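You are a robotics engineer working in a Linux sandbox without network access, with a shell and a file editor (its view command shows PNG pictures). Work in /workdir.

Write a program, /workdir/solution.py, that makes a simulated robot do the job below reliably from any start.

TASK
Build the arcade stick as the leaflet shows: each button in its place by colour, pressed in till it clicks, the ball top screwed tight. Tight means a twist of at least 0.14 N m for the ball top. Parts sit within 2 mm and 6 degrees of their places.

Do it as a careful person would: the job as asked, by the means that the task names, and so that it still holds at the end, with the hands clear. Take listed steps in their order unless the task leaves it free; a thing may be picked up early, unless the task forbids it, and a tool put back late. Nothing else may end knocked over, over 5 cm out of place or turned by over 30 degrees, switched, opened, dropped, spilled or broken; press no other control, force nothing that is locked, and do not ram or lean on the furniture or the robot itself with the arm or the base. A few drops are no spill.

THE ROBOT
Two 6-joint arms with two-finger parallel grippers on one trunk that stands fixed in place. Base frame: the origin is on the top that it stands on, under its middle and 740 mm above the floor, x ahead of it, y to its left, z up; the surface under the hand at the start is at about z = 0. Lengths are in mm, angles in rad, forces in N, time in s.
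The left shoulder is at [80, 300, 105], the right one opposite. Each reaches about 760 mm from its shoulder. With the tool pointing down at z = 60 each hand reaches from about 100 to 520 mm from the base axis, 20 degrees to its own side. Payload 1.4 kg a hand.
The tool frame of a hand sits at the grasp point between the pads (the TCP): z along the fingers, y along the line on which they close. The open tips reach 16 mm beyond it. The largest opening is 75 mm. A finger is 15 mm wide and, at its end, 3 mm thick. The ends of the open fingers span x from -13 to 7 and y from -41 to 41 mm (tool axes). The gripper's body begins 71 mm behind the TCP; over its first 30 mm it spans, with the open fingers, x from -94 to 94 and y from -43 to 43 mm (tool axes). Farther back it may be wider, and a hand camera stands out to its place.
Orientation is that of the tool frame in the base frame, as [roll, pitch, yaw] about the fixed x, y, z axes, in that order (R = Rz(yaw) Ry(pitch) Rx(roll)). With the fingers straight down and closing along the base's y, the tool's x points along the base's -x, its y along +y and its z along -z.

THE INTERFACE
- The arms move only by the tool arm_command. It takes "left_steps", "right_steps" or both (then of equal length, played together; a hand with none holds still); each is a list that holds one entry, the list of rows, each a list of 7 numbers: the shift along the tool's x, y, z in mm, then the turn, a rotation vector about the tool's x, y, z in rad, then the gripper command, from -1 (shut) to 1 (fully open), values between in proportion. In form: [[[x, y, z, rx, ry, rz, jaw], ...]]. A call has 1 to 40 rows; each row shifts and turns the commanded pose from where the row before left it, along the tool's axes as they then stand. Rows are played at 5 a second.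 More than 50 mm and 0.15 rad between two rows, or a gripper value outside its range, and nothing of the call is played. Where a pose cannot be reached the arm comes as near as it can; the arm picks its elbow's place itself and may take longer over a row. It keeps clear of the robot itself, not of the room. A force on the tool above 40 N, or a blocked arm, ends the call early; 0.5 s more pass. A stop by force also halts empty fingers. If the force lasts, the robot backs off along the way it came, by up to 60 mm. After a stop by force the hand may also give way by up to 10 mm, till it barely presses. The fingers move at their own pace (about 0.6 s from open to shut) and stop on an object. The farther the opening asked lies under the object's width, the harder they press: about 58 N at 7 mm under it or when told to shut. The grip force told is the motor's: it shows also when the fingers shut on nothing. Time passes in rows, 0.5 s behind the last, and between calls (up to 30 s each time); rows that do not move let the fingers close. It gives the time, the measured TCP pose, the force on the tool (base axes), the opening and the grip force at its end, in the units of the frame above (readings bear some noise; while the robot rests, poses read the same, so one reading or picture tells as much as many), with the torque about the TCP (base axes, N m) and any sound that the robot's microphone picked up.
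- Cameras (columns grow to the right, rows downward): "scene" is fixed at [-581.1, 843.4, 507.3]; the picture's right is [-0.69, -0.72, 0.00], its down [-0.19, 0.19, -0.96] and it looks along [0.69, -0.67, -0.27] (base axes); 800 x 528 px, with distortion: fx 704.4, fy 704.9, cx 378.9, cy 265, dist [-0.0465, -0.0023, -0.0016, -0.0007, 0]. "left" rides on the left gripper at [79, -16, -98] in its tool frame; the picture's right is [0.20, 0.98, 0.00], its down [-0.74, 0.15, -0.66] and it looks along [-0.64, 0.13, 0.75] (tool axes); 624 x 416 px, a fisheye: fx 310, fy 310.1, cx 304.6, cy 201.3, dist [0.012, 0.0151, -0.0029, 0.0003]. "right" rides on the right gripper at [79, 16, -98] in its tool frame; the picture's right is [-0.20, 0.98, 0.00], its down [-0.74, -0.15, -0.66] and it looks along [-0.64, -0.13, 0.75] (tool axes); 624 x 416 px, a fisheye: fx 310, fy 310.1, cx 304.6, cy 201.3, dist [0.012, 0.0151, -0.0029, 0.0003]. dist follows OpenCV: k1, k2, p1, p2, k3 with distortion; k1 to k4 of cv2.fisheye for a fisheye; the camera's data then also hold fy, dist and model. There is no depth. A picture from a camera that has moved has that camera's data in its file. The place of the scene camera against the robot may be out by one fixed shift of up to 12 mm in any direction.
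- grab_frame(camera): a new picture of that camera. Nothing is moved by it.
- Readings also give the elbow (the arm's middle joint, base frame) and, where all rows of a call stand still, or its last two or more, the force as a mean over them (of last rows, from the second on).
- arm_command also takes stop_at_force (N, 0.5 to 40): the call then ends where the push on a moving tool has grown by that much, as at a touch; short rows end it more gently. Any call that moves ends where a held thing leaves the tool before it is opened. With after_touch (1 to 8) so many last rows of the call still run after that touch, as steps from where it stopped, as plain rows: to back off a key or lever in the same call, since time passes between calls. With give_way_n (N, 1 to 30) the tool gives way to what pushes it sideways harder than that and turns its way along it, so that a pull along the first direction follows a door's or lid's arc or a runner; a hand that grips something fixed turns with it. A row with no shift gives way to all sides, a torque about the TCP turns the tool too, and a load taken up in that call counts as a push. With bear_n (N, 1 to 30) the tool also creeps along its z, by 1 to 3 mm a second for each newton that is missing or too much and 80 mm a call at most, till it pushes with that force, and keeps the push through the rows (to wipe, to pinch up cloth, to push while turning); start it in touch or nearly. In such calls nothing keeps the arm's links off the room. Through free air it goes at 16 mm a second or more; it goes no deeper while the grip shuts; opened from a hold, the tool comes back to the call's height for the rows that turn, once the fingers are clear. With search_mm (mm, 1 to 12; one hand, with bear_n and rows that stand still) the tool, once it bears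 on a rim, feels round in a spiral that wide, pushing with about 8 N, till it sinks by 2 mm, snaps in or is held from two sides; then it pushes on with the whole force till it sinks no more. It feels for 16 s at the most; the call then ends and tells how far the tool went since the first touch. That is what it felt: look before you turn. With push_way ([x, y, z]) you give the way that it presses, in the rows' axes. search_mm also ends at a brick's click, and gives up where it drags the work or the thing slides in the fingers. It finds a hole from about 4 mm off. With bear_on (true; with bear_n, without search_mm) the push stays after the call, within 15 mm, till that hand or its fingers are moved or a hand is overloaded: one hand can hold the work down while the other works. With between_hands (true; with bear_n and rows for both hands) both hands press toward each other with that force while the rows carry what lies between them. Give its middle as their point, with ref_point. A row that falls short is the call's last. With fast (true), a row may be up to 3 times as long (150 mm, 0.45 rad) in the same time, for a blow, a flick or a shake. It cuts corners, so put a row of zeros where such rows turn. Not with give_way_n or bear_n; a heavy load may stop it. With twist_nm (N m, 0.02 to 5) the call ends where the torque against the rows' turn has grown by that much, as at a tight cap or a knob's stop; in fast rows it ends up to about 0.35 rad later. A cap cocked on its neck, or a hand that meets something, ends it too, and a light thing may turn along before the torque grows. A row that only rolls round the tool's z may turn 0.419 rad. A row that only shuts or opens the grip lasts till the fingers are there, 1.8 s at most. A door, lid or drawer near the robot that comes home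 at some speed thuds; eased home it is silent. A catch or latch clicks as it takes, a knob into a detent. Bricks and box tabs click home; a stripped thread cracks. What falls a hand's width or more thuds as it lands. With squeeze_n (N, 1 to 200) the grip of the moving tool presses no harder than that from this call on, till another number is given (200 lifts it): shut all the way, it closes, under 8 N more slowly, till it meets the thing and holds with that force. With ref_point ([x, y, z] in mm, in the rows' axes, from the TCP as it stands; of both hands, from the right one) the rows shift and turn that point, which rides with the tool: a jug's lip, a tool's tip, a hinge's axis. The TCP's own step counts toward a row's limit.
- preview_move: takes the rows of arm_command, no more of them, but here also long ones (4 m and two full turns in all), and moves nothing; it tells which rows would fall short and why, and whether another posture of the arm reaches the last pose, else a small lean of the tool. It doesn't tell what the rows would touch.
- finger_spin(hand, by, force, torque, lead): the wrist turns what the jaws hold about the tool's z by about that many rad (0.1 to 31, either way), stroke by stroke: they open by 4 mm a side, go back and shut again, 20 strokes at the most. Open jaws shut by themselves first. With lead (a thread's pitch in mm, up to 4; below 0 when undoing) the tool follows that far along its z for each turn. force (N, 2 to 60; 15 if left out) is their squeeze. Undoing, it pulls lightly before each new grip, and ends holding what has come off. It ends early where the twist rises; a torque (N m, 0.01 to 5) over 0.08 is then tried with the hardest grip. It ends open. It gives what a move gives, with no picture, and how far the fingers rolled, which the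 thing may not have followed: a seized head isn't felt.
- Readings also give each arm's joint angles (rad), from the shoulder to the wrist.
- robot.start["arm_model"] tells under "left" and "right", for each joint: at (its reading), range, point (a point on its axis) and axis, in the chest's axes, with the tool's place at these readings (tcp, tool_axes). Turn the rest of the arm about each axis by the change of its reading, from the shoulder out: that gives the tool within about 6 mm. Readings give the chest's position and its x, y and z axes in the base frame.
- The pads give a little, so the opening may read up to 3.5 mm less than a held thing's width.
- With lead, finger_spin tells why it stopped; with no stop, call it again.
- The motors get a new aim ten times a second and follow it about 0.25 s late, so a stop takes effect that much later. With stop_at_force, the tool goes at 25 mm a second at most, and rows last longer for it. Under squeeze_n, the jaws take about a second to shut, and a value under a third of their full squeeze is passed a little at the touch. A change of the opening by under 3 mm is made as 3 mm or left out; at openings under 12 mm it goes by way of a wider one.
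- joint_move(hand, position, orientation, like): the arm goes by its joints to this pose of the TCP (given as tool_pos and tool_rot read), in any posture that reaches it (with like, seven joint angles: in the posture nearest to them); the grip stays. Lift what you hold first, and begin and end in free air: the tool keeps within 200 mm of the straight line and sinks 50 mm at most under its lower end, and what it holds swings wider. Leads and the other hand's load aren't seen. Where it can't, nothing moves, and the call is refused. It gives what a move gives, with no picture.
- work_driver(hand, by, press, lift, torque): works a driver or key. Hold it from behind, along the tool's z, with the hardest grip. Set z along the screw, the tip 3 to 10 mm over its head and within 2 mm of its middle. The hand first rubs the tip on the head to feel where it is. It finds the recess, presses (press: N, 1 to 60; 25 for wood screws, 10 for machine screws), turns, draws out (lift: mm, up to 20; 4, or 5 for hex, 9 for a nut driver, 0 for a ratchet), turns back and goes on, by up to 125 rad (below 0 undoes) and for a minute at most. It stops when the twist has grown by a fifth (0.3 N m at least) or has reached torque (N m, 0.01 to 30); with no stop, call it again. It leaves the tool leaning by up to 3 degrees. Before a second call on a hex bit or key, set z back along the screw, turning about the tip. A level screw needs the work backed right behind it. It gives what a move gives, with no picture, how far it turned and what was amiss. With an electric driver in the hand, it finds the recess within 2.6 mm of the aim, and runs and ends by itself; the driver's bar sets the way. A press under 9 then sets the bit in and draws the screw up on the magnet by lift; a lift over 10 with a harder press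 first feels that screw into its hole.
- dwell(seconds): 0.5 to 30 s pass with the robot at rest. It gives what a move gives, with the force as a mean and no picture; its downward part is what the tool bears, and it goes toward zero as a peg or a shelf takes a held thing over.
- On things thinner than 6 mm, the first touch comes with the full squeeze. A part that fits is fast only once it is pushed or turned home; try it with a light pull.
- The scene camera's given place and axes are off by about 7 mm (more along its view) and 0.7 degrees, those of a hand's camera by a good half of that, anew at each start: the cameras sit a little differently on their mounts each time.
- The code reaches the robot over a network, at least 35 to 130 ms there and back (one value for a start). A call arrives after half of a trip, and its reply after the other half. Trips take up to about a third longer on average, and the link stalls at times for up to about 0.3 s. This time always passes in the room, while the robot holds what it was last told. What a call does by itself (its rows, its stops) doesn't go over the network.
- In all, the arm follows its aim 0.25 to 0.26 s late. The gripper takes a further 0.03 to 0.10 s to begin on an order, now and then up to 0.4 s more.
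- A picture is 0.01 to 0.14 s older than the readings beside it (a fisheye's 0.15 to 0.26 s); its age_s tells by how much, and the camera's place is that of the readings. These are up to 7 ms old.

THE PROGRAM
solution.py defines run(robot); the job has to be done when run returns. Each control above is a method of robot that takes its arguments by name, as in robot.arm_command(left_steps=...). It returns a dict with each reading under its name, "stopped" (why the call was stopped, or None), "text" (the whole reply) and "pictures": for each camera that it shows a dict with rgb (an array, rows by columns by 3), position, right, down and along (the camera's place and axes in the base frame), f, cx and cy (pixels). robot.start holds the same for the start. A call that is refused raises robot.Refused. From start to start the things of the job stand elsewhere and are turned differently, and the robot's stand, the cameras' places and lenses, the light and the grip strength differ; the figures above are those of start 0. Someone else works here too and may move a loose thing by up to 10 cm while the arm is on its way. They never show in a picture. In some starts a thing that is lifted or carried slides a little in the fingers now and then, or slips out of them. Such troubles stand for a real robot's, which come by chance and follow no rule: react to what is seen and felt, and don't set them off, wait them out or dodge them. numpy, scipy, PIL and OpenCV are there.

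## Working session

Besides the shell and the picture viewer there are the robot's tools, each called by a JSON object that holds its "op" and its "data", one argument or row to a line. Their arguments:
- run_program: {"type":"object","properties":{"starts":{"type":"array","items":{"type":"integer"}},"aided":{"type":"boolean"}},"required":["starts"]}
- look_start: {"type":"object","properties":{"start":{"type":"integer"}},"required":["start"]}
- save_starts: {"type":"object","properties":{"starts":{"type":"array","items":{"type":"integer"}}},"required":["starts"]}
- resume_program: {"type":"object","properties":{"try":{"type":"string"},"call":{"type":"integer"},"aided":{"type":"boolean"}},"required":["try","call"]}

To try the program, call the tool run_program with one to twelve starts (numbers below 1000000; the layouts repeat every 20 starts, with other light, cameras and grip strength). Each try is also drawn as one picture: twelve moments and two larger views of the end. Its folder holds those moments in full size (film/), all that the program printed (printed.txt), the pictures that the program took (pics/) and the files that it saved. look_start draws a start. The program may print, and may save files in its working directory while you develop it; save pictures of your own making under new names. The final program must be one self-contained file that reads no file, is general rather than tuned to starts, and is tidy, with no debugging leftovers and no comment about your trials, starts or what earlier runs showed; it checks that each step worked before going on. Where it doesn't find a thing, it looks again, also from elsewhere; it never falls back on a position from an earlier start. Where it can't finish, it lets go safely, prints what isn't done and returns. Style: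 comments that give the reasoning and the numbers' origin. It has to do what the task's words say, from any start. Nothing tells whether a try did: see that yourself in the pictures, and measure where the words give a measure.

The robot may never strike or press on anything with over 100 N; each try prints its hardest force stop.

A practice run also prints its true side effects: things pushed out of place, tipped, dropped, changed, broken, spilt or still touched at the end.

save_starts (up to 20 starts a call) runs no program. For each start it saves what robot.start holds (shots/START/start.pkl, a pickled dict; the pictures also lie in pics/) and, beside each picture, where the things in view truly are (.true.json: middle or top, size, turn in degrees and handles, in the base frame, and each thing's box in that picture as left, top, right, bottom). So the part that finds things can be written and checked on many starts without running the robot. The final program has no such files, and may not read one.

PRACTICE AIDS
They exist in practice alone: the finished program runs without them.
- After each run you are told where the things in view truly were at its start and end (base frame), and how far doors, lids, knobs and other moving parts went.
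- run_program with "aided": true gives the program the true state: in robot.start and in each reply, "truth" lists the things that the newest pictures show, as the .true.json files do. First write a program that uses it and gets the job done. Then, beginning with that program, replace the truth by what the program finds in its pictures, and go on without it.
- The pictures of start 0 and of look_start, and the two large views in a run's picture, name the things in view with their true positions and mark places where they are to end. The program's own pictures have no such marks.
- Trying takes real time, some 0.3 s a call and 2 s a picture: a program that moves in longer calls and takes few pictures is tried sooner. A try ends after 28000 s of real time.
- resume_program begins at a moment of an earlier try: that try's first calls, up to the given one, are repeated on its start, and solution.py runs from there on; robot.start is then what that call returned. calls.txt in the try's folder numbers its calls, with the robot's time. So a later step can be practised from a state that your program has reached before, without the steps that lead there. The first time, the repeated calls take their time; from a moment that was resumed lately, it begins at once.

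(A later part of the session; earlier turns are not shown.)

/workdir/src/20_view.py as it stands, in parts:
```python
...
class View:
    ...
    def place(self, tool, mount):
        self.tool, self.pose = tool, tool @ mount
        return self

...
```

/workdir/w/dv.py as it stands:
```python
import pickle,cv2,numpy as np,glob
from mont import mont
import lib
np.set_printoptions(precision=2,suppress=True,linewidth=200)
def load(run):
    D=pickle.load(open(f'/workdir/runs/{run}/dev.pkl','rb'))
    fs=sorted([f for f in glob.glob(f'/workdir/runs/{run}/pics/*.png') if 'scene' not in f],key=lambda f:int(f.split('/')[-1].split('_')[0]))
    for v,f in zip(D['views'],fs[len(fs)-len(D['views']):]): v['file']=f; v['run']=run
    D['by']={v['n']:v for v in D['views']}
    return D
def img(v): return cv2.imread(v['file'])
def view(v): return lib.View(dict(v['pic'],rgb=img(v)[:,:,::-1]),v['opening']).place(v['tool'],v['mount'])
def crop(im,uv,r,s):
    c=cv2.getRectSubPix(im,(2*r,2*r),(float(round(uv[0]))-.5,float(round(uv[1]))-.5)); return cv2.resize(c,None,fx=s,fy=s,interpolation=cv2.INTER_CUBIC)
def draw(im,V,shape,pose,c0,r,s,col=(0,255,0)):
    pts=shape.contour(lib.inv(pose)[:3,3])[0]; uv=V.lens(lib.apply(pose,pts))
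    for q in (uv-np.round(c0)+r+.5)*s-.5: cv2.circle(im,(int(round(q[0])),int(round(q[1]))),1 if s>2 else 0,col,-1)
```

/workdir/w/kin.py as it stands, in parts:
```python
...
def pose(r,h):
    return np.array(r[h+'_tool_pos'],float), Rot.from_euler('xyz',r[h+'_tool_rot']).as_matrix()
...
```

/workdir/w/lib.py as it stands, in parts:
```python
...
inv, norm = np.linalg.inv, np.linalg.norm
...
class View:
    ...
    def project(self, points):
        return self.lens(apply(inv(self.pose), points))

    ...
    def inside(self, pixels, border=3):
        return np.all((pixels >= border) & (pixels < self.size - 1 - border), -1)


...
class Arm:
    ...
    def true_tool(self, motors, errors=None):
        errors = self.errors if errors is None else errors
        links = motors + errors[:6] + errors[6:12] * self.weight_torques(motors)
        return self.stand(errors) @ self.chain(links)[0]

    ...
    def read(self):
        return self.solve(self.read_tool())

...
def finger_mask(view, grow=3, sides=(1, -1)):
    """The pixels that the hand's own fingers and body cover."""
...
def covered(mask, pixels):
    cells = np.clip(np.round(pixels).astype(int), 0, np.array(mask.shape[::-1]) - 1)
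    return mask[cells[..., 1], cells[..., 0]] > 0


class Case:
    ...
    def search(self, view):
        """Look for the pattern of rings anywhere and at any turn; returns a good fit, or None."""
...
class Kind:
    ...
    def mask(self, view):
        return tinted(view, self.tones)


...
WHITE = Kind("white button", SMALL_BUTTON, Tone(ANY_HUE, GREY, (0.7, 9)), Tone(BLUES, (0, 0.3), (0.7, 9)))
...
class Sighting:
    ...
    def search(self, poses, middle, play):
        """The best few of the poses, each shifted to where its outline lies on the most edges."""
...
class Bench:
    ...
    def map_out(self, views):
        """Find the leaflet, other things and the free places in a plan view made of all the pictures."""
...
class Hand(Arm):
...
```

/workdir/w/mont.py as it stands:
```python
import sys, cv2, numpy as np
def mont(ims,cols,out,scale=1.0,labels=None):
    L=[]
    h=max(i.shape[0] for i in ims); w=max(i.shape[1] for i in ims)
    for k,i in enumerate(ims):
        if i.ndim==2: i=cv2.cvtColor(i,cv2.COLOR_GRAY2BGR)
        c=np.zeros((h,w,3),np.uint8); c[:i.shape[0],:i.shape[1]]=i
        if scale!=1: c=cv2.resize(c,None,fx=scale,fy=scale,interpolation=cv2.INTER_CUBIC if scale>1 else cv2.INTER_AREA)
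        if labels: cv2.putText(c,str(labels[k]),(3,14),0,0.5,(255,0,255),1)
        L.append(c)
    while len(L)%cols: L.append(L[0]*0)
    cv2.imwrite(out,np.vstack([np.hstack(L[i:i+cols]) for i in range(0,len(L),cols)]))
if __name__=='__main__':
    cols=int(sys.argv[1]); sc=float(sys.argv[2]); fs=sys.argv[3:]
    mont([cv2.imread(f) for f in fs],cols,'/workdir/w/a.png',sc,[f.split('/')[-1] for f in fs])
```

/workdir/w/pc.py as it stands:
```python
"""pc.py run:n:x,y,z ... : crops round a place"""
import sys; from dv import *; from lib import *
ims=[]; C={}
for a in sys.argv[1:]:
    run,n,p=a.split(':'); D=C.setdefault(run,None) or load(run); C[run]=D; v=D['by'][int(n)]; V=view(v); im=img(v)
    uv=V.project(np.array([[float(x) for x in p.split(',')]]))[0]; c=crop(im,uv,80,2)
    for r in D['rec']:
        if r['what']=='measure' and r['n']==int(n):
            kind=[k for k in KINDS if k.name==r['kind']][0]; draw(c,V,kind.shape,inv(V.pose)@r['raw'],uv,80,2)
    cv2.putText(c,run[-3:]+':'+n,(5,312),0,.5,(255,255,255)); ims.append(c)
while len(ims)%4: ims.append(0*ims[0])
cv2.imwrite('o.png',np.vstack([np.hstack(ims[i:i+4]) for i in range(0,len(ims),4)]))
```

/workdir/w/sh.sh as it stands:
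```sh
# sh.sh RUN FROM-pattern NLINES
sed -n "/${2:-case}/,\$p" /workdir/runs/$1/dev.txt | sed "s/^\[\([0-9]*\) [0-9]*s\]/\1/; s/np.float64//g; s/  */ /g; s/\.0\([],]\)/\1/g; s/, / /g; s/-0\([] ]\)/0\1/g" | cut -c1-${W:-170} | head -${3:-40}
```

View /workdir/w/o.png

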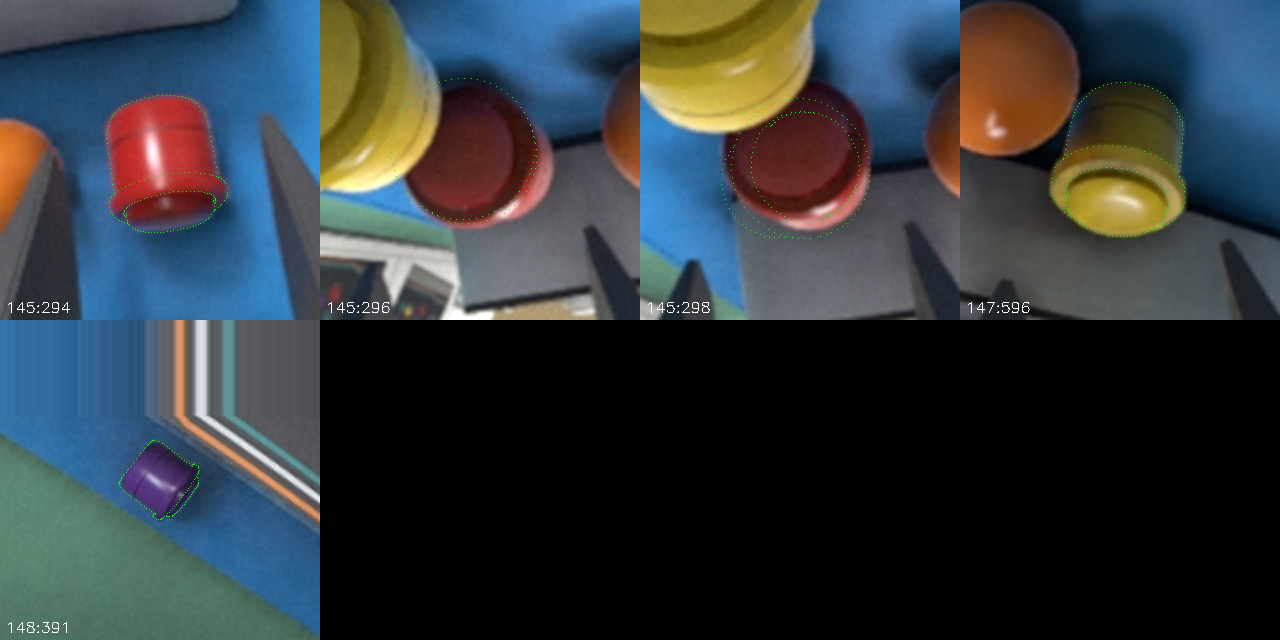

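```bash
cd /workdir; cat src/50_shapes.py
```

```text
# --------------------------------------------------------------------------------------------------
# The parts. All are turned shapes: a pose's z is the part's axis, its origin the part's middle.
# --------------------------------------------------------------------------------------------------
class Shape:
    """A solid turned from a profile of (radius, height) pairs, listed from the foot up.

    Each of `mouths` is the rim of a bore or groove: its radius, its height and the way (1 is up) it faces.
    The fingers take it `grip` mm above its middle, and their tips reach `overlap` mm beyond that.
    `window` is the radius of a bore so short that one can see through it.
    """

    def __init__(self, profile, mouths, grip, overlap, window=None):
        profile = np.array(profile, float)
        self.mouths, self.grip, self.overlap, self.window = mouths, grip, overlap, window
        self.height, self.radius = profile[-1, 1], profile[:, 0].max()
        self.radii, self.levels = profile[:, 0], profile[:, 1] - self.height / 2
        self.foot = -self.height / 2 * UP
        slopes = unit(np.diff(profile, axis=0))
        self.normals = np.vstack([[0, -1], slopes[:, ::-1] * [1, -1], [0, 1]])  # of the faces: outward, up

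    def holds(self, points, margin=0.0):
        """Which points, in the part's axes, lie inside it (grown by the margin)."""
        radii, levels = norm(points[..., :2], axis=-1), points[..., 2]
        solid = (np.abs(levels) < self.height / 2 + margin) & (radii < np.interp(levels, self.levels, self.radii) + margin)
        return solid & (radii > self.window - margin) if self.window else solid

    def rings(self, count):
        return self.radii[:, None, None] * circle(count) + self.levels[:, None, None] * UP

    def contour(self, eye, outer=False):
        """Points, tangents and outward sides of the edges seen from an eye in the part's axes."""
        out = circle(int(3.5 * self.radius) + 12)
        rings = self.rings(len(out))
        normals = self.normals[:, :1, None] * out + self.normals[:, 1:, None] * UP
        rim = (np.sum(normals[:-1] * (eye - rings), -1) > 0) != (np.sum(normals[1:] * (eye - rings), -1) > 0)
        points, facing = [rings[rim]], [(normals[:-1] + normals[1:])[rim]]
        tangents = [np.broadcast_to(np.cross(UP, out), rings.shape)[rim]]
        for k, (outward, upward) in enumerate(self.normals[1:-1]):  # where the sight grazes a face
            grazing = (self.radii[k] - upward * (eye[2] - self.levels[k]) / max(outward, 1e-6)) / norm(eye[:2])
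            for turn in np.arccos(grazing) * np.array([1, -1]) if abs(grazing) < 1 else ():
                side = level(np.arctan2(eye[1], eye[0]) + turn)
                a, b = self.radii[k:k + 2, None] * side + self.levels[k:k + 2, None] * UP
                line = np.linspace(a, b, 2 * int(norm(b - a) / 1.6 + 0.5) + 1)[1::2]
                points.append(line)
                tangents.append(np.tile(unit(b - a), (len(line), 1)))
                facing.append(np.tile(outward * side + upward * UP, (len(line), 1)))
        for radius, height, way in self.mouths:
            if self.window or (eye[2] - height + self.height / 2) * way > 0.15 * norm(eye):
                points.append(radius * out + (height - self.height / 2) * UP)
                tangents.append(np.cross(UP, out))
                facing.append(-out)
        points, tangents, facing = np.vstack(points), np.vstack(tangents), np.vstack(facing)
        sight = points[:, None] + np.arange(-35 if outer else 1, 36, 1.5)[:, None] * unit(eye - points)[:, None]
        seen = ~self.holds(sight, -0.15).any(1)
        return points[seen], tangents[seen], facing[seen]

    def foot_depth(self, axis):
        """How far the lowest point lies below the middle, with the axis pointing this way."""
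        return np.max(self.radii * norm(axis[:2]) - self.levels * axis[2])


def button_shape(size):
    """A snap-in button for a hole of this radius: lead-in, body, flange and cap, as seen in close-ups."""
    return Shape([(size - 1.85, 0), (size - 0.3, 3.8), (size - 0.3, 24.3), (size + 1.4, 24.31), (size + 1.4, 26.6),
                  (size + 0.3, 27.8), (size - 2.9, 27.81), (size - 2.9, 30.3), (size - 4.1, 31.5), (3, 32.3)],
                 [(size - 2.25, 27.85, 1)], grip=9.5, overlap=8)


def tube_shape(outer, inner, length, **hold):
    return Shape([(outer, 0), (outer, length)], [(inner, length, 1), (inner, 0, -1)], **hold)


BIG_BUTTON, SMALL_BUTTON = button_shape(15.0), button_shape(12.0)
SLEEVE = tube_shape(6.25, 5.8, 25.3, grip=5, overlap=8)
WASHER = tube_shape(18.9, 7.0, 1.6, grip=0, overlap=8, window=7.0)
BALL = Shape([17.45 * np.r_[np.sin(a), 1 - np.cos(a)] for a in np.linspace(0, np.pi, 19)], [], grip=0, overlap=13)

# Directions about 12 degrees apart all over the sphere (a Fibonacci spiral), straight up first.
RISES = np.linspace(1, -1, 300)
DIRECTIONS = level(2.39996 * np.arange(300)) * np.sqrt(1 - RISES ** 2)[:, None] + RISES[:, None] * UP
# A part at rest stands, lies or is upside down, give or take a lean on the mat's edge.
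STANDING, LYING, UPSIDE_DOWN = RISES > 0.87, np.abs(RISES) < 0.25, RISES < -0.87
RESTS = {BIG_BUTTON: STANDING | LYING | UPSIDE_DOWN, SMALL_BUTTON: STANDING | LYING | UPSIDE_DOWN,
         SLEEVE: (RISES == 1) | LYING & (RISES > 0), WASHER: STANDING, BALL: RISES == 1}


# The bounds of a colour's hue (degrees), saturation and brightness.
Tone = namedtuple("Tone", "hue saturation brightness", defaults=[(0.3, 9)])
ANY_HUE, GREENS, BLUES = (0, 360), (100, 195), (190, 245)
GREY = (0, 0.15)  # a camera's colour cast stays under this saturation, and the palest green of the table over it


def tinted(view, tones):
    """The pixels that have one of these colours."""
    hue, saturation, brightness = view.tones
    return np.any([((hue - tone.hue[0]) % 360 <= tone.hue[1] - tone.hue[0])
                   & (tone.saturation[0] <= saturation) & (saturation <= tone.saturation[1])
                   & (tone.brightness[0] <= brightness) & (brightness <= tone.brightness[1])
                   for tone in tones], 0).astype(np.uint8)


class Kind:
    """A kind of part: its shape and its colours."""

    def __init__(self, name, shape, *tones):
        self.name, self.shape, self.tones = name, shape, tones
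        self.coloured, self.black = tones[0].saturation != GREY, tones[0].brightness[0] == 0
        self.squeeze = 20 if shape in (SLEEVE, WASHER) else 200  # N: these two are thin
        # Its pose when it is offered to its seat. The washer is tipped, so that one side of its hole leads.
        self.offered = frame(rot(-0.5 * Y * (shape is WASHER))) @ frame(place=-shape.foot)

    def contrast(self, inside, outside):
        """High across an edge that has this kind's colour inside and the grey panel or its print outside."""
        if self.coloured:
            way = np.cos(np.radians(np.mean(self.tones[0].hue) - np.array([0, 120, 240])))
        else:
            way = np.full(3, -1 if self.black else 1)
        return differing(inside, outside) * ((inside - outside) @ way > 0)

    def mask(self, view):
        return tinted(view, self.tones)


TEAL = Kind("teal button", BIG_BUTTON, Tone((168, 194), (0.45, 1)))
YELLOW = Kind("yellow button", BIG_BUTTON, Tone((38, 68), (0.45, 1)))
RED = Kind("red button", BIG_BUTTON, Tone((-20, 12), (0.45, 1)))
PURPLE = Kind("purple button", BIG_BUTTON, Tone((246, 300), (0.3, 1)))
BALL_TOP = Kind("ball top", BALL, Tone((13, 37), (0.5, 1)))
# The colourless parts mirror the blue of the mat where they stand on it.
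WHITE = Kind("white button", SMALL_BUTTON, Tone(ANY_HUE, GREY, (0.7, 9)), Tone(BLUES, (0, 0.3), (0.7, 9)))
SHAFT_SLEEVE = Kind("shaft sleeve", SLEEVE, Tone(ANY_HUE, GREY, (0, 0.7)), Tone(BLUES, (0, 0.5), (0, 0.7)))
DUST_WASHER = Kind("dust washer", WASHER, Tone(ANY_HUE, GREY, (0, 1)), Tone(BLUES, (0, 0.3), (0, 1)))
KINDS = [TEAL, YELLOW, RED, PURPLE, BALL_TOP, DUST_WASHER, WHITE, SHAFT_SLEEVE]


class Sighting:
    """The pose of a part at rest on `floor` that best explains the edges round a rough place in one picture.

    Each of `axes` is tried at every shift up to `play` cells across the view, and the best few are refined.
    `colour` and `hidden` mark the pixels that have the part's colour and those where something is in front of it.
    `match` tells how much of its outline and of its colour is there: about 1.6 for the real thing.
    """

    def __init__(self, view, shape, colour, hidden, place, floor, axes, play):
        self.view, self.shape, self.hidden = view, shape, hidden
        eye, middle = view.pose[:3, 3], view.project(place)
        self.scale = view.focal[0] / norm(place - eye)  # px a mm
        poses = [inv(view.pose) @ frame(tilt_to(axis), view.on_level(middle, floor + self.shape.foot_depth(axis)))
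                 for axis in axes]
        best = max(map(self.refine, self.search(poses, middle, play)), key=lambda fit: fit.score)
        pose = view.pose @ best.pose

        inside = silhouette(view, apply(pose, self.shape.rings(16)))
        around = cv2.dilate(inside, np.ones((11, 11))) > cv2.dilate(inside, np.ones((5, 5)))
        fill, spill = (cv2.mean(colour, np.uint8(zone > hidden))[0] for zone in (inside, around))
        outline = Fit(view, lambda placed: self.edges(placed, outer=True), best.pose, [0.3] * 3 + [0.01] * 3, (2,))
        self.match = outline.share + fill - spill

        # Its size tells the distance to a quarter pixel of its radius if the whole outline is seen. The floor
        # tells it to about 1.5 mm, unless the part rests on something else.
        axis = pose[:3, 2]
        height = min(map(self.shape.foot_depth, (axis, UP if abs(axis[2]) > 0.7 else X)))
        change = view.on_level(view.project(pose[:3, 3]), floor + height) - pose[:3, 3]
        doubt = norm(place - eye) * 0.25 / (self.scale * self.shape.radius * max(outline.share, 0.1) ** 2)
        self.pose = shifted(pose, change * doubt ** 2 / (doubt ** 2 + 1.5 ** 2 + 0.05 * change @ change))

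    def edges(self, pose, outer=False):
        points, tangents, facing = self.shape.contour(inv(pose)[:3, 3], outer)
        pixels = self.view.lens(apply(pose, points))
        use = self.view.inside(pixels) & ~covered(self.hidden, pixels)
        return points[use], tangents[use], facing[use], differing

    def search(self, poses, middle, play):
        """The best few of the poses, each shifted to where its outline lies on the most edges."""
        view, half = self.view, play + 32
        cell = max(self.scale * self.shape.radius / 16, 1.0)
        span = np.arange(-half, half + 1) * cell
        grid = middle + np.stack(np.meshgrid(span, span), -1)
        patch = sample(cv2.GaussianBlur(view.rgb, (0, 0), 0.4 * cell), grid)
        down, right = np.gradient(patch, axis=(0, 1))
        slopes = np.array([norm(right * c + down * s, axis=-1) for c, s, _ in circle(24)[:12]])
        slopes = np.maximum(slopes - np.roll(slopes, 6, 0), 0)
        gain = slopes / (slopes + 8) - 0.3
        windows = np.lib.stride_tricks.sliding_window_view(gain, (2 * play + 1,) * 2, (1, 2))
        ranked = []
        for pose in poses:
            points, tangents, _, _ = self.edges(pose)
            pixels = view.lens(apply(pose, points))
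            along = view.lens(apply(pose, points + 0.1 * tangents)) - pixels
            bins = np.round(np.arctan2(along[:, 1], along[:, 0]) * 12 / np.pi + 6).astype(int) % 12
            columns, rows = np.clip(np.round((pixels - middle) / cell).astype(int) + 32, 0, 64).T
            scores = windows[bins, rows, columns].sum(0)
            shift = (np.array(cv2.minMaxLoc(scores)[3]) - play) * cell
            ray = view.rays(middle + shift) @ view.pose[:3, :3]
            ranked.append((scores.max(), frame(rot(np.cross(unit(pose[:3, 3]), ray))) @ pose))
        best = []
        for _, pose in sorted(ranked, key=lambda entry: -entry[0]):
            if len(best) < 4 and all(angle_between(pose[:3, 2], other[:3, 2]) > 0.3 for other in best):
                best.append(pose)
        return best

    def refine(self, pose):
        fit = Fit(self.view, self.edges, pose, [4, 4, 4, 0.15, 0.15, 0.01], (5, 4, 3, 2, 2, 2))
        tilt = angle_between((self.view.pose @ fit.pose)[:3, 2], UP)
        fit.score = fit.found * (1 - 0.4 / max(fit.share, 0.01)) - 10 * np.sin(2 * tilt) ** 2  # few parts lean
        return fit


def cap_seen(view, kind, pose):
    """Whether a button's cap shows its colour and its edges where they would be at this pose."""
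    top, hidden = -kind.shape.foot, finger_mask(view)

    def edges(placed):
        points, tangents, facing = kind.shape.contour(inv(placed)[:3, 3])
        use = (points[:, 2] > top[2] - 7) & ~covered(hidden, view.lens(apply(placed, points)))
        return points[use], tangents[use], facing[use], differing

    # The glossy cap may mirror a lamp, which takes half its saturation.
    tones = [tone._replace(saturation=(tone.saturation[0] / 2, tone.saturation[1])) for tone in kind.tones]
    coloured = covered(tinted(view, tones), view.project(apply(pose, top - 2 * UP + 7 * circle(24))))
    fit = Fit(view, edges, inv(view.pose) @ pose, [0.5] * 3 + [0.01] * 3, (3, 2, 2))
    return coloured.mean() > 0.4 and fit.share > 0.45  # a third of the edges are found on anything


def ball_axis(view, middle, guess):
    """The ball top's axis if its bore, a spot darker than all round it, is in sight; else the guess."""
    span = np.linspace(-1.3, 1.3, 66)  # rad from the line of sight; the bore is 9 of these cells wide
    grid = np.stack(np.meshgrid(span, span), -1)
    off = norm(grid, axis=-1, keepdims=True)
    ways = np.concatenate([unit(grid) * np.sin(off), np.cos(off)], -1) @ tilt_to(view.pose[:3, 3] - middle).T
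    red = cv2.GaussianBlur(sample(view.rgb[..., 0], view.project(middle + BALL.radius * ways)), (0, 0), 2) + 1
    shade = red / cv2.erode(red, cv2.circle(np.zeros((17, 17), np.uint8), (8, 8), 8, 1)) + (off[..., 0] > 1)
    return -ways.reshape(-1, 3)[shade.argmin()] if shade.min() < 0.83 else guess


def outline_fit(view, kind, pose, spread, reaches, contrast=None, starts=()):
    """Fit a part's outer outline near a pose in tool axes, which may be off by `spread` mm along its own axes.

    The fit is also begun from each of `starts`, steps from that pose, in case the part has moved farther.
    """
    mount = inv(view.tool) @ view.pose
    # A finger hides something of what lies between the pads only from a camera that is on its outer side.
    hidden = finger_mask(view, 1, [np.sign(mount[1, 3])] if abs(mount[1, 3]) > view.opening / 2 + 5 else [])

    def edges(placed):
        points, tangents, facing = kind.shape.contour(inv(placed)[:3, 3], outer=True)
        use = ~covered(hidden, view.lens(apply(placed, points)))
        use &= np.abs(apply(mount @ placed, points)[:, 1]) < view.opening / 2  # the rest sinks into the pads
        return points[use], tangents[use], facing[use], contrast or kind.contrast

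    # The washer is held at two points of its rim, and swings about the line between them.
    guess, swing = inv(mount) @ pose, (0.03, 0.3, 0.003) if kind.shape is WASHER else (0.003,) * 3
    fits = [Fit(view, edges, guess, [*spread, *swing], reaches, guess @ twist(step)) for step in (np.zeros(6), *starts)]
    fit = max(fits, key=lambda fit: fit.share + 0.2 * (fit is fits[0]))
    fit.held = mount @ fit.pose
    return fit
```

```bash
cd /workdir/w; cat > h1.py <<'EOF'
from dv import *; from lib import *
import re
args=[]
for s,p in ((140,[515,153,13]),(142,[526,71,16]),(146,[680,-162,13])):
    run=f'023_start{s}'; D=load(run); n0=int(re.search(r'\[(\d+) \S+ DROPPED',open(f'../runs/{run}/dev.txt').read())[1]); p=np.array(p,float)
    print(s,'measured near:',[(r['n'],r['sure']) for r in D['rec'] if r['what']=='measure' and r['n']>n0 and 'white' in r['kind'] and norm(r['pose'][:3,3]-p)<40][:12])
    L=[]
    for v in D['views']:
        if n0<v['n']<n0+260:
            V=view(v); uv=V.project(p[None])
            if V.inside(uv)[0] and not covered(finger_mask(V),uv)[0]: L.append((round(norm(V.pose[:3,3]-p)),v['n']))
    L.sort(); print(L[:10]); seen=[]
    for d,n in L:
        if all(abs(d-e)>6 for e in seen) and len(seen)<4: seen.append(d); args.append(f"{run}:{n}:{','.join(map(str,p))}")
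    args+=args[-1:]*(-len(args)%4)
open('/tmp/args','w').write(' '.join(args))
EOF
python3 h1.py && python3 pc.py $(cat /tmp/args) && echo ok
```

```text
140 measured near: []
[(271, 112), (335, 273), (342, 275), (349, 243), (363, 340), (369, 258), (369, 307), (373, 157), (373, 222), (385, 224)]
142 measured near: []
[(233, 87), (245, 85), (274, 101), (276, 99), (276, 107), (296, 301), (301, 156), (305, 172), (307, 200), (310, 126)]
146 measured near: []
[(437, 182), (447, 199), (473, 320), (475, 317), (492, 137), (492, 184), (493, 259), (494, 101), (494, 222), (494, 266)]
ok
```

View /workdir/w/o.png

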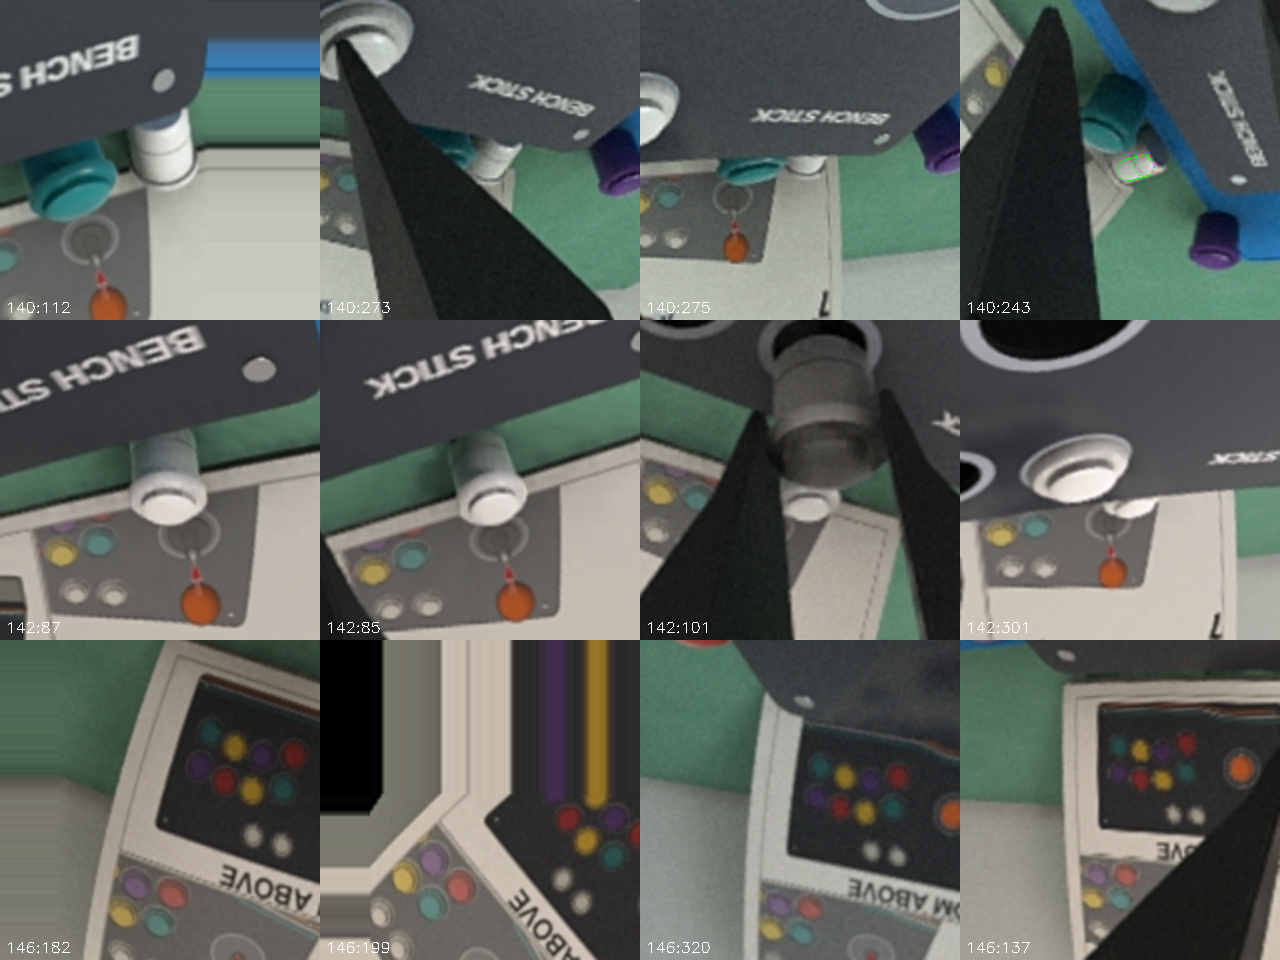

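```bash
cd /workdir; grep -H "> arm_command.*left the tool" runs/0[12]*/dev.txt | sed "s/np.float64//g; s/runs.//; s/.dev.txt//; s/> arm_command {}//" | cut -c1-75; ls -d runs/0[12]* | cut -c6-8 | uniq -c | tr '\n' ' '; echo; W=125 sh w/sh.sh 023_start144 "DROPPED" 42
```

```text
012_start13:[220 428s]     [357.6, 94.3, 110.1] F [-1.4, -0.9, 0.7] M [-0.0
012_start13:[253 476s]     [353.0, 92.5, 110.8] F [-2.1, -3.7, 1.4] M [0.07
012_start13:[286 529s]     [351.0, 91.8, 111.6] F [0.9, -0.7, 1.4] M [-0.02
012_start13:[327 600s]     [350.8, 94.3, 110.6] F [1.8, -2.1, 0.7] M [0.0, 
012_start13:[356 643s]     [351.0, 94.2, 110.5] F [0.0, -2.2, 0.3] M [-0.08
012_start13:[409 742s]     [349.3, 92.7, 112.6] F [-1.0, 0.2, -0.7] M [-0.0
012_start13:[442 803s]     [356.4, 96.0, 110.3] F [1.6, -2.3, 1.0] M [0.01,
012_start13:[479 875s]     [350.7, 94.4, 110.4] F [2.0, -2.7, 2.3] M [0.01,
012_start13:[516 940s]     [351.9, 94.4, 110.9] F [0.0, 0.6, 0.2] M [-0.15,
012_start14:[65 108s]    > arm_command {'squeeze_n': 20} [134.2, 237.2, 29.
012_start6:[228 450s]     [338.0, 201.6, 108.4] F [-1.7, 1.8, -0.3] M [-0.0
013_start0:[86 152s]     [248.0, 202.2, 86.3] F [-0.4, 0.2, 0.0] M [0.0, 0.
015_start7:[85 165s]     [301.5, 153.9, 149.5] F [-0.6, 1.2, -0.7] M [0.0, 
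015_start7:[111 201s]     [285.1, 169.4, 147.5] F [-0.1, 0.2, -0.3] M [-0.0
015_start7:[223 389s]     [342.7, 79.4, 82.5] F [-0.4, 0.2, -0.5] M [0.0, -
018_start101:[118 213s]     [415.6, 130.4, 146.5] F [1.2, -0.9, 1.4] M [0.0
018_start114:[374 902s]     [307.3, 245.4, 224.3] F [-0.8, 0.3, -1.7] M [0.
018_start116:[174 323s]     [254.5, 288.4, 66.8] F [0.1, 1.0, -2.1] M [-0.0
019_start113:[85 203s]     [242.6, 252.1, 52.0] F [-1.2, -0.3, -0.2] M [0.0
019_start129:[91 203s]     [258.2, 181.9, 143.9] F [-0.9, 0.5, -1.2] M [-0.
023_start141:[360 988s]     [285.6, -397.7, 53.8] F [0.6, -0.1, -1.6] M [0.
023_start144:[182 593s]     [94.2, 65.1, 67.5] F [0.3, -0.7, -1.6] M [-0.03
023_start147:[218 641s]     [433.1, 242.2, 63.7] F [-1.1, -0.4, -0.3] M [0.
023_start149:[147 327s]     [430.2, 169.9, 74.2] F [-1.0, -0.1, -0.3] M [0.
023_start149:[202 445s]     [321.9, -367.2, 145.5] F [-1.7, 0.3, -1.2] M [-
      4 010       4 011       4 012       4 013       8 014       3 015       1 016       1 017      12 018      12 019       6 020       2 021       2 022      10 023 
92 DROPPED at [428 -184 153]
92 TROUBLE in insert dropped on purpose
92 recover
101 meas white v101 d361 True 1.69 [427 -266 13] tilt 95/85 err [-0.7 -1.5 0.4]
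105 travel R [353 62 95] pitch 0.30 roll 0.00 j6 -0.1 slack 0.42
107 in_place True [66. 22. -8.]
107 travel R [353 62 87] pitch 0.30 roll 0.00 j6 -0.1 slack 0.46
117 TROUBLE in press no click was heard
117 recover
130 travel R [353 62 95] pitch 0.30 roll 0.00 j6 -0.1 slack 0.42
132 in_place False [66. 22. -8.]
132 travel R [428 -283 49] pitch 0.87 roll -0.00 j6 1.9 slack 0.13
134 meas white v134 d149 False 1.12 [427 -266 13] tilt 79/85 err [-0.5 -1.6 0.4]
134 SEARCH
143 meas white v143 d359 True 1.87 [428 -265 13] tilt 78/85 err [0 -2.1 0.3]
147 travel R [427 -277 55] pitch -0.66 roll -0.00 j6 -1.3 slack 0.46
149 meas white v149 d170 True 1.87 [425 -268 13] tilt 83/85 err [2.7 -0.1 -0.5]
149 travel R [425 -280 53] pitch -0.65 roll -0.00 j6 -1.2 slack 0.44
151 meas white v151 d165 True 1.82 [426 -268 13] tilt 81/85 err [2.9 0.3 -0.1]
153 meas white v153 d136 True 1.72 [426 -266 13] tilt 84/85 err [1.1 0.1 -0.2]
156 grip 25.4 moved [-0.1 -0.4 -0.4] 0.76 [2.6 -0.4 15.7] [-0.74 0 -0.67] F [-0.3 0.4 -0.9]
156 insert
156 TROUBLE in insert held as it is it cannot be brought to its place
156 recover
156 set_down
156 travel R [90 -60 61] pitch 0.84 roll 0.00 j6 0.1 slack 0.34
159 > arm_command {} [86.5 -49.4 70.7] F [0.8 0.2 0.4] M [-0.07 -0.03 0.03] w 25.4 54.3 ["right hand out of reach approached 
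160 TROUBLE in slide the right arm stopped: out of reach
160 recover
160 set_down
160 travel R [87 -89 61] pitch 0.84 roll 0.00 j6 -0.2 slack 0.30
162 > arm_command {} [84.4 -78.3 70.9] F [-0.2 -1.6 7.6] M [-0.98 0.33 0.17] w 25.4 55.3 ["right hand out of reach approached
163 TROUBLE in slide the right arm stopped: out of reach
163 recover
163 set_down
163 travel R [92 -90 61] pitch 0.84 roll 0.00 j6 0.5 slack 0.35
165 > arm_command {} [93.9 -77.2 65.4] F [1.1 0.1 1.1] M [-0.04 0.01 -0.03] w 25.4 55.3 ["right hand out of reach approached 
166 TROUBLE in slide the right arm stopped: out of reach
166 recover
166 set_down
166 travel R [95 61 61] pitch 0.84 roll 0.00 j6 0.6 slack 0.81
171 meas white v171 d149 True 1.29 [89 73 16] tilt 7/0 err [5.7 1.9 -0.4]
```

```bash
cd /workdir; grep "out of reach appr" runs/023_start144/dev.txt | head -1 | cut -c100-420; f=runs/023_start149/dev.txt; n=$(grep -n "DROPPED" $f | sed -n 3p | cut -d: -f1); sed -n "$n,\$p" $f | grep -v "loc \|recover" | sed "s/^\[\([0-9]*\) [0-9]*s\]/\1/; s/np.float64//g; s/  */ /g; s/\.0\([],]\)/\1/g; s/, / /g" | cut -c1-105 | head -58
```

```text
329 DROPPED at [371 -82 145]
329 TROUBLE in insert dropped on purpose
342 travel R [302 -12 95] pitch 0.30 roll 0.00 j6 -0.1 slack 0.57
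344 in_place False [ 17. -70. -8.]
344 meas red b v336 d307 True 1.44 [404 -129 72] tilt 12/0 err [0.3 -1.6 0.2]
344 travel R [402 -129 121] pitch 0.09 roll -0.02 j6 0.1 slack 0.15
346 meas red b v346 d159 True 1.86 [403 -131 73] tilt 1/0 err [-0.1 -0.7 0.7]
346 travel R [400 -132 121] pitch 0.10 roll 0.00 j6 0.1 slack 0.16
348 meas red b v348 d163 True 1.89 [403 -131 73] tilt 0/0 err [-0.1 -0.8 0.8]
350 meas red b v350 d136 True 1.65 [402 -130 73] tilt 0/0 err [-0.5 -0.1 0.9]
353 grip 31.7 moved [-1.7 -0 -0.2] 0.91 [0.2 -0 15.2] [-0.1 0 -0.99] F [-2.4 -0.2 -1.4]
353 insert
353 travel R [306 -8 98] pitch 0.10 roll 0.00 j6 0.4 slack 0.26
373 travel R [305 -12 95] pitch 0.20 roll 0.00 j6 0.4 slack 0.40
375 in_place True [-37. 4. -7.]
375 travel R [304 -13 87] pitch 0.30 roll 0.00 j6 0.5 slack 0.57
378 > arm_command {} [314.9 -15.6 80.1] F [-2 -2 21.1] M [-0.08 0.07 0.05] w 0.0 30.6 ['heard: snap'] 
379 pressed
379 ===== purple button 7 t 580.4
380 travel L [470 208 57] pitch 0.56 roll 0.00 j6 0.0 slack 1.14
382 meas purpl v382 d148 True 1.25 [477 208 21] tilt 77/74 err [-10 -0.5 2.5]
382 travel L [462 211 60] pitch 0.54 roll 0.00 j6 0.0 slack 1.10
384 meas purpl v384 d157 True 1.16 [477 207 21] tilt 76/74 err [-10.2 -0.5 2.6]
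386 meas purpl v386 d143 False 0.27 [477 207 21] tilt 73/74 err [-10.2 -0.4 2.6]
387 TROUBLE in fetch it has been moved
400 meas purpl v394 d366 True 1.74 [484 205 19] tilt 83/74 err [1.6 -1.5 1.2]
400 travel L [470 209 57] pitch 0.55 roll 0.00 j6 -0.0 slack 1.11
402 meas purpl v402 d147 True 1.21 [474 208 21] tilt 111/74 err [-12.5 -0.5 3.4]
402 travel L [479 208 57] pitch 0.15 roll 0.00 j6 0.1 slack 0.48
404 meas purpl v404 d157 True 1.57 [486 206 19] tilt 79/74 err [-1 0.4 0.9]
404 travel L [471 210 58] pitch 0.48 roll 0.00 j6 -0.0 slack 1.01
406 meas purpl v406 d153 True 1.22 [478 207 20] tilt 76/74 err [-8.1 -1.1 2.4]
406 travel L [464 210 60] pitch 0.43 roll 0.00 j6 0.1 slack 0.93
408 meas purpl v408 d161 True 1.29 [480 207 20] tilt 77/74 err [-7 -0 2.3]
410 meas purpl v410 d139 True 0.91 [476 210 20] tilt 75/74 err [-11.5 1.9 2.5]
413 grip 31.5 moved [0.5 0.2 -12.1] 0.65 [-14 0.2 20.2] [0.76 0 -0.65] F [0.4 -0.8 -1.1]
413 insert
413 travel L [324 -40 107] pitch -0.87 roll 0.00 j6 1.2 slack 0.17
475 TROUBLE in insert it does not go into its place
475 set_down
475 travel L [155 16 77] pitch -0.86 roll -0.00 j6 1.9 slack 0.15
477 > arm_command {} [152.5 4.4 87.9] F [2.3 1.8 4.2] M [0.4 -0.4 0.06] w 31.4 54.9 ['stops so far: 1 the
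478 > arm_command {} [153.3 4.2 85.9] F [-1.5 1.1 0.5] M [-0.01 0 -0.01] w 31.4 54.8 ['stops so far: 1 th
478 TROUBLE in slide the left arm stopped: stopped in row 4 (left hand): the force on the tool passed its
478 set_down
478 travel L [155 46 77] pitch -0.86 roll -0.00 j6 1.8 slack 0.31
479 > arm_command {} [155.6 37.6 83.3] F [-2.7 3.3 7.3] M [0.67 -0.6 0.42] w 31.4 54.4 ['stops so far: 1 
480 > arm_command {} [153.6 38.6 83.9] F [0.6 3.9 8.2] M [0.79 -0.77 0.43] w 31.4 54.4 ['stops so far: 2 
481 > arm_command {} [154 38.8 83] F [-0.6 0.7 0.5] M [0.01 -0.05 0] w 31.4 54.2 ['stops so far: 2 the ha
481 TROUBLE in slide the left arm stopped: stopped in row 4 (left hand): the force on the tool passed its
481 set_down
481 travel L [128 10 77] pitch -0.86 roll -0.00 j6 1.0 slack 0.30
482 > arm_command {} [124.6 0.1 77.1] F [0.9 2.1 6.5] M [0.1 -0.65 0.19] w 31.4 54.4 ['stops so far: 2 th
483 > arm_command {} [121 2.4 78.3] F [-0.4 1.8 6.8] M [0.1 -0.88 0.13] w 31.4 54.8 ['stops so far: 3 the
484 > arm_command {} [122.1 1.7 76.8] F [-0.3 0.6 1.6] M [0.03 -0.24 0.13] w 31.4 54.3 ['stops so far: 3 
484 TROUBLE in slide the left arm stopped: stopped in row 6 (left hand): the force on the tool passed its
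484 set_down
484 travel L [128 -20 77] pitch -0.86 roll -0.00 j6 1.0 slack 0.31
```

```bash
cd /workdir; f=runs/023_start147/dev.txt; n=$(grep -n "has been moved" -m1 $f | cut -d: -f1); sed -n "$((n-6)),\$p" $f | grep -v "loc \|recover\|in_place\|95.0\] pitch 0.30" | sed "s/^\[\([0-9]*\) [0-9]*s\]/\1/; s/np.float64//g; s/  */ /g; s/\.0\([],]\)/\1/g; s/, / /g" | cut -c1-105 | head -16;  f=runs/023_start148/dev.txt; n=$(grep -n "has been moved" -m1 $f | cut -d: -f1); sed -n "$((n-4)),$n p" $f | cut -c1-105
```

```text
289 meas red b v277 d296 True 1.83 [287 41 72] tilt 83/85 err [-0.6 -0.1 -0.5]
290 travel R [271 37 107] pitch 0.95 roll 0.00 j6 -0.7 slack 0.80
292 meas red b v292 d148 True 1.67 [287 39 73] tilt 90/85 err [0.3 -2.4 0.7]
294 meas red b v294 d146 False 0.00 [287 39 73] tilt 93/85 err [0.5 -2.4 0.7]
295 TROUBLE in fetch it has been moved
310 meas red b v298 d311 True 1.83 [286 41 72] tilt 81/85 err [0.6 0.6 -0.3]
310 travel R [270 36 108] pitch 0.92 roll 0.00 j6 -0.7 slack 0.85
312 meas red b v312 d150 True 1.63 [287 39 72] tilt 89/85 err [0.2 -2.4 0.3]
314 meas red b v314 d145 False 0.00 [287 39 72] tilt 92/85 err [0.6 -2.4 0.3]
315 TROUBLE in fetch it has been moved
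330 meas red b v318 d311 True 1.59 [289 41 72] tilt 101/85 err [-2.4 -1 0.2]
331 travel L [296 42 110] pitch 0.04 roll 0.00 j6 0.9 slack 0.20
333 meas red b v333 d161 True 1.79 [287 41 72] tilt 88/85 err [0.3 -0.3 -0.1]
334 travel R [270 37 107] pitch 0.94 roll 0.00 j6 -0.7 slack 0.81
336 meas red b v336 d148 True 1.65 [286 40 72] tilt 83/85 err [-0.5 -1.2 0.1]
336 travel R [270 35 107] pitch 0.95 roll 0.00 j6 -0.6 slack 0.84
[294 813s]  meas purpl v294 d150 True 1.46 [148.0, 13.0, 16.0] tilt 88/85 err [1.2, 1.3, 0.2]
[295 818s]  travel L [144.0, 29.0, 52.0] pitch 0.74 roll 0.00 j6 -0.1 slack 0.50
[297 825s]  meas purpl v297 d150 True 1.07 [149.0, 12.0, 16.0] tilt 85/85 err [-0.3, -0.5, 0.3]
[299 827s]  meas purpl v299 d138 False 0.30 [149.0, 12.0, 16.0] tilt 77/85 err [-0.3, -0.5, 0.3]
[300 828s] TROUBLE in fetch it has been moved
```

```bash
cd /workdir; grep "hand out of reach" runs/023_start144/dev.txt | head -1 | sed "s/np.float64//g" | cut -c110-420; cd w; python3 - <<'EOF'
from dv import *
ims=[]
for run,n in (('023_start144',107),('023_start147',294),('023_start149',382),('023_start149',386),('023_start148',299)):
    D=load(run); im=img(D['by'][n]); im=cv2.resize(im,None,fx=2/3,fy=2/3,interpolation=cv2.INTER_AREA); cv2.putText(im,f'{run[-3:]}:{n}',(5,270),0,.5,(255,255,255)); ims.append(im)
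import glob
ims.append(cv2.resize(cv2.imread('/workdir/start0/pics/000_scene.png')[150:427,200:616],(416,277)))
cv2.imwrite('o.png',np.vstack([np.hstack(ims[:3]),np.hstack(ims[3:])]))
EOF
```

```text
ht hand out of reach, approached as far as the arm can: row 1 (row 1: the arm would meet the robot's body; short by 4.0 mm and 0.0 rad)"] 
```

View /workdir/w/o.png

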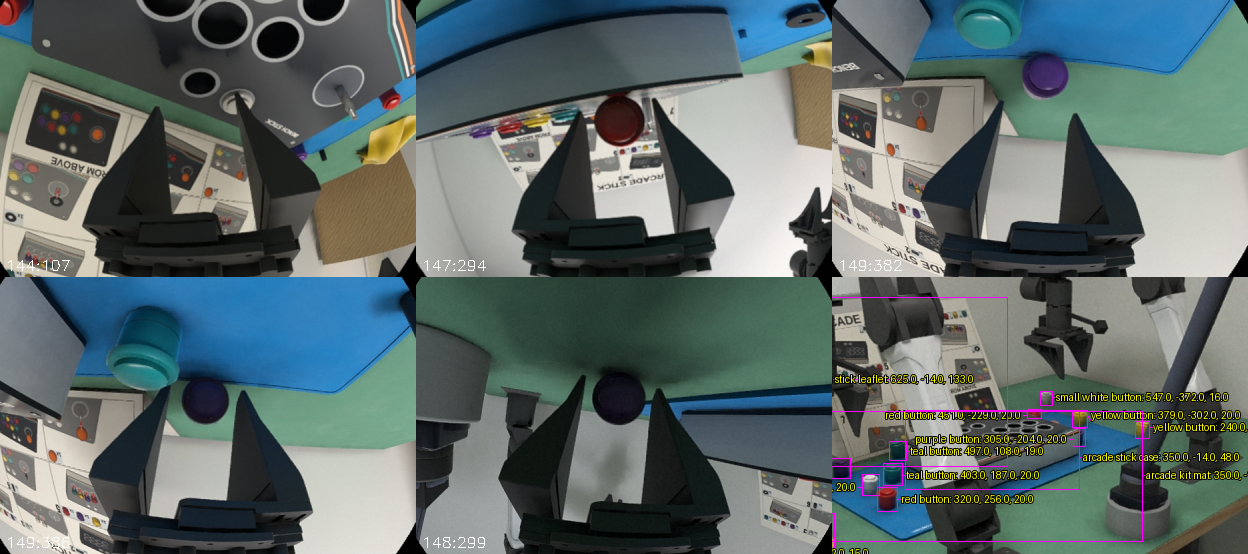

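```bash
cd /workdir; cat src/20_view.py | sed -n 1,75p; grep -n "def silhouette" -A8 src/40_case.py; cd w; cat > hb.py <<'EOF'
"""bench rebuilt from a run's first survey views"""
from dv import *; from lib import *
def bench(run):
    D=load(run); B=Bench(); B.case.pose=D['case']; V=[]
    import types
    H={h:Hand(types.SimpleNamespace(start=D['start']),h,B) for h in('left','right')}
    for v in D['views']:
        h=H[v['h']]; h.errors=D['errors'][h.name]; h.mount=v['mount']
        if v['tag']=='prep' and 'survey' in v['where']: V.append(view(v).place(h.true_tool(v['motors']),h.mount))
    B.map_out(V); return D,B,H
EOF
python3 - <<'EOF'
from hb import *
ims=[]
for run,n,p in (('023_start146',157,[410,72,60]),('023_start142',146,[417,-35,60]),('023_start142',146,[526,71,16]),('023_start140',248,[515,153,13])):
    D,B,H=bench(run)
    if p[2]<50:
        p=np.array(p,float); c=[(norm(view(v).pose[:3,3]-p),v['n']) for v in D['views'] if 'survey' in v['where'] and 130<v['n']<300 and view(v).inside(view(v).project(p[None]))[0] and not covered(finger_mask(view(v),12),view(v).project(p[None]))[0]]; print(sorted(c)[:8]); n=min(c)[1]
    v=D['by'][n]; V=view(v); uv=V.project(np.array([p],float))[0]; print(V.pose[:3,3])
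    m=WHITE.mask(V)*255
    ims.append(np.vstack([crop(img(v),uv,53,3),crop(cv2.cvtColor(m,cv2.COLOR_GRAY2BGR),uv,53,3)]))
cv2.imwrite('o.png',np.hstack(ims))
EOF
```

```text
# --------------------------------------------------------------------------------------------------
# Pictures, and the fit of known edges to them
# --------------------------------------------------------------------------------------------------
GAMMA = 2.2


class View:
    """A hand camera's fisheye picture. `pose` is the camera's pose in the base frame."""

    def __init__(self, picture, opening):
        self.light = cv2.GaussianBlur((np.asarray(picture["rgb"], np.float32) / 255) ** GAMMA, (0, 0), 0.7)
        self.rgb = 255 * self.light ** (1 / GAMMA)
        self.focal = np.array([picture["f"], picture.get("fy", picture["f"])], float)
        self.centre = np.array([picture["cx"], picture["cy"]], float)
        self.bending = np.r_[np.asarray(picture["dist"], float)[3::-1], 1.0]
        self.size = np.array(self.rgb.shape[1::-1])
        self.opening = opening
        hue, saturation, value = cv2.split(cv2.cvtColor(self.rgb, cv2.COLOR_RGB2HSV))
        # Saturation is damped in the dark, where it is mostly grain. Brightness is told against that of
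        # the picture's coloured parts, the table and the mat, so that the exposure drops out.
        saturation *= value / np.maximum(value, 80)
        self.tones = hue, saturation, value / np.median(np.r_[self.rgb[..., 1][saturation > 0.25], 100])
        self.pose = self.tool = np.eye(4)

    def place(self, tool, mount):
        self.tool, self.pose = tool, tool @ mount
        return self

    def lens(self, points):
        """Pixels of points given in the camera's axes."""
        off = np.maximum(np.hypot(points[..., 0], points[..., 1]), 1e-9)
        angle = np.arctan2(off, points[..., 2])
        bent = angle * np.polyval(self.bending, np.minimum(angle, 1.5) ** 2)
        return points[..., :2] * (bent / off)[..., None] * self.focal + self.centre

    def project(self, points):
        return self.lens(apply(inv(self.pose), points))

    def rays(self, pixels):
        flat = (np.asarray(pixels, float) - self.centre) / self.focal
        angle = bent = norm(flat, axis=-1, keepdims=True)
        for _ in range(5):
            angle = bent / np.polyval(self.bending, angle ** 2)
        return np.concatenate([unit(flat) * np.sin(angle), np.cos(angle)], -1) @ self.pose[:3, :3].T

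    def on_level(self, pixels, height):
        """Where the pixels' rays meet a level plane; very far away for rays that do not fall."""
        rays = self.rays(pixels)
        return self.pose[:3, 3] + rays * (height - self.pose[2, 3]) / np.minimum(rays[..., 2:], -1e-3)

    def inside(self, pixels, border=3):
        return np.all((pixels >= border) & (pixels < self.size - 1 - border), -1)


def sample(image, pixels):
    pixels = np.asarray(pixels, np.float32)
    return cv2.remap(image, pixels[..., 0], pixels[..., 1], cv2.INTER_CUBIC, borderMode=cv2.BORDER_REPLICATE)


def brighter(before, after):
    return after.max(-1) - before.max(-1)


def whiter(before, after):
    return after.min(-1) - before.min(-1)


def differing(before, after):
    return norm(after - before, axis=-1)


def find_edges(view, pixels, normals, reach, contrast):
    """How far along each normal the best edge lies (px), and its contrast; nearer edges are preferred."""
    offsets, rows = np.arange(-reach - 2.5, reach + 2.51, 0.5), np.arange(len(pixels))
    light = np.maximum(sample(view.light, pixels[:, None] + offsets[None, :, None] * normals[:, None]), 0)
80:def silhouette(view, points):
81-    """The pixels that a convex body with these points on it covers."""
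82-    hull = cv2.convexHull(np.round(view.project(np.reshape(points, (-1, 3)))).astype(np.int32))
83-    return cv2.fillConvexPoly(np.zeros(view.rgb.shape[:2], np.uint8), hull, 1)
84-
85-
86-def covered(mask, pixels):
87-    cells = np.clip(np.round(pixels).astype(int), 0, np.array(mask.shape[::-1]) - 1)
88-    return mask[cells[..., 1], cells[..., 0]] > 0
--
96:    def silhouette(self, view, margin=0.0, depth=0.0):
97-        """The pixels that the panel covers, grown by a margin and with this much of the walls under it."""
98-        top = OUTLINE[0] + margin * OUTLINE[1]
99-        return silhouette(view, apply(self.pose, [top, top - depth * UP]))
100-
101-    def fit(self, view, pose, spread, reaches, hidden=None):
102-        """Fit the panel, taken to lie at `pose`; the result's `tool` is where the tool then truly is."""
103-        mask = finger_mask(view) if hidden is None else hidden
104-        # The arm errs mostly by a turn about its fingertips, so the fit turns about them too.
[316.51 150.13 361.13]
[ 304.1  -141.93  357.91]
[(np.float64(406.7969722884996), 177), (np.float64(407.10676369546877), 233), (np.float64(407.3946992392166), 221), (np.float64(409.6169467967086), 262), (np.float64(416.5945013240883), 264), (np.float64(418.11891554786473), 235), (np.float64(418.9841505415641), 223), (np.float64(421.2093768528051), 179)]
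[315.29 155.22 353.63]
[(np.float64(372.9022360075231), 222), (np.float64(373.3717987282886), 157), (np.float64(384.77535942163473), 224), (np.float64(386.32976956761104), 159), (np.float64(394.0866144932561), 184), (np.float64(395.02043427555554), 295), (np.float64(412.4994768096086), 169), (np.float64(414.19087899465217), 234)]
[310.93 210.94 319.68]
```

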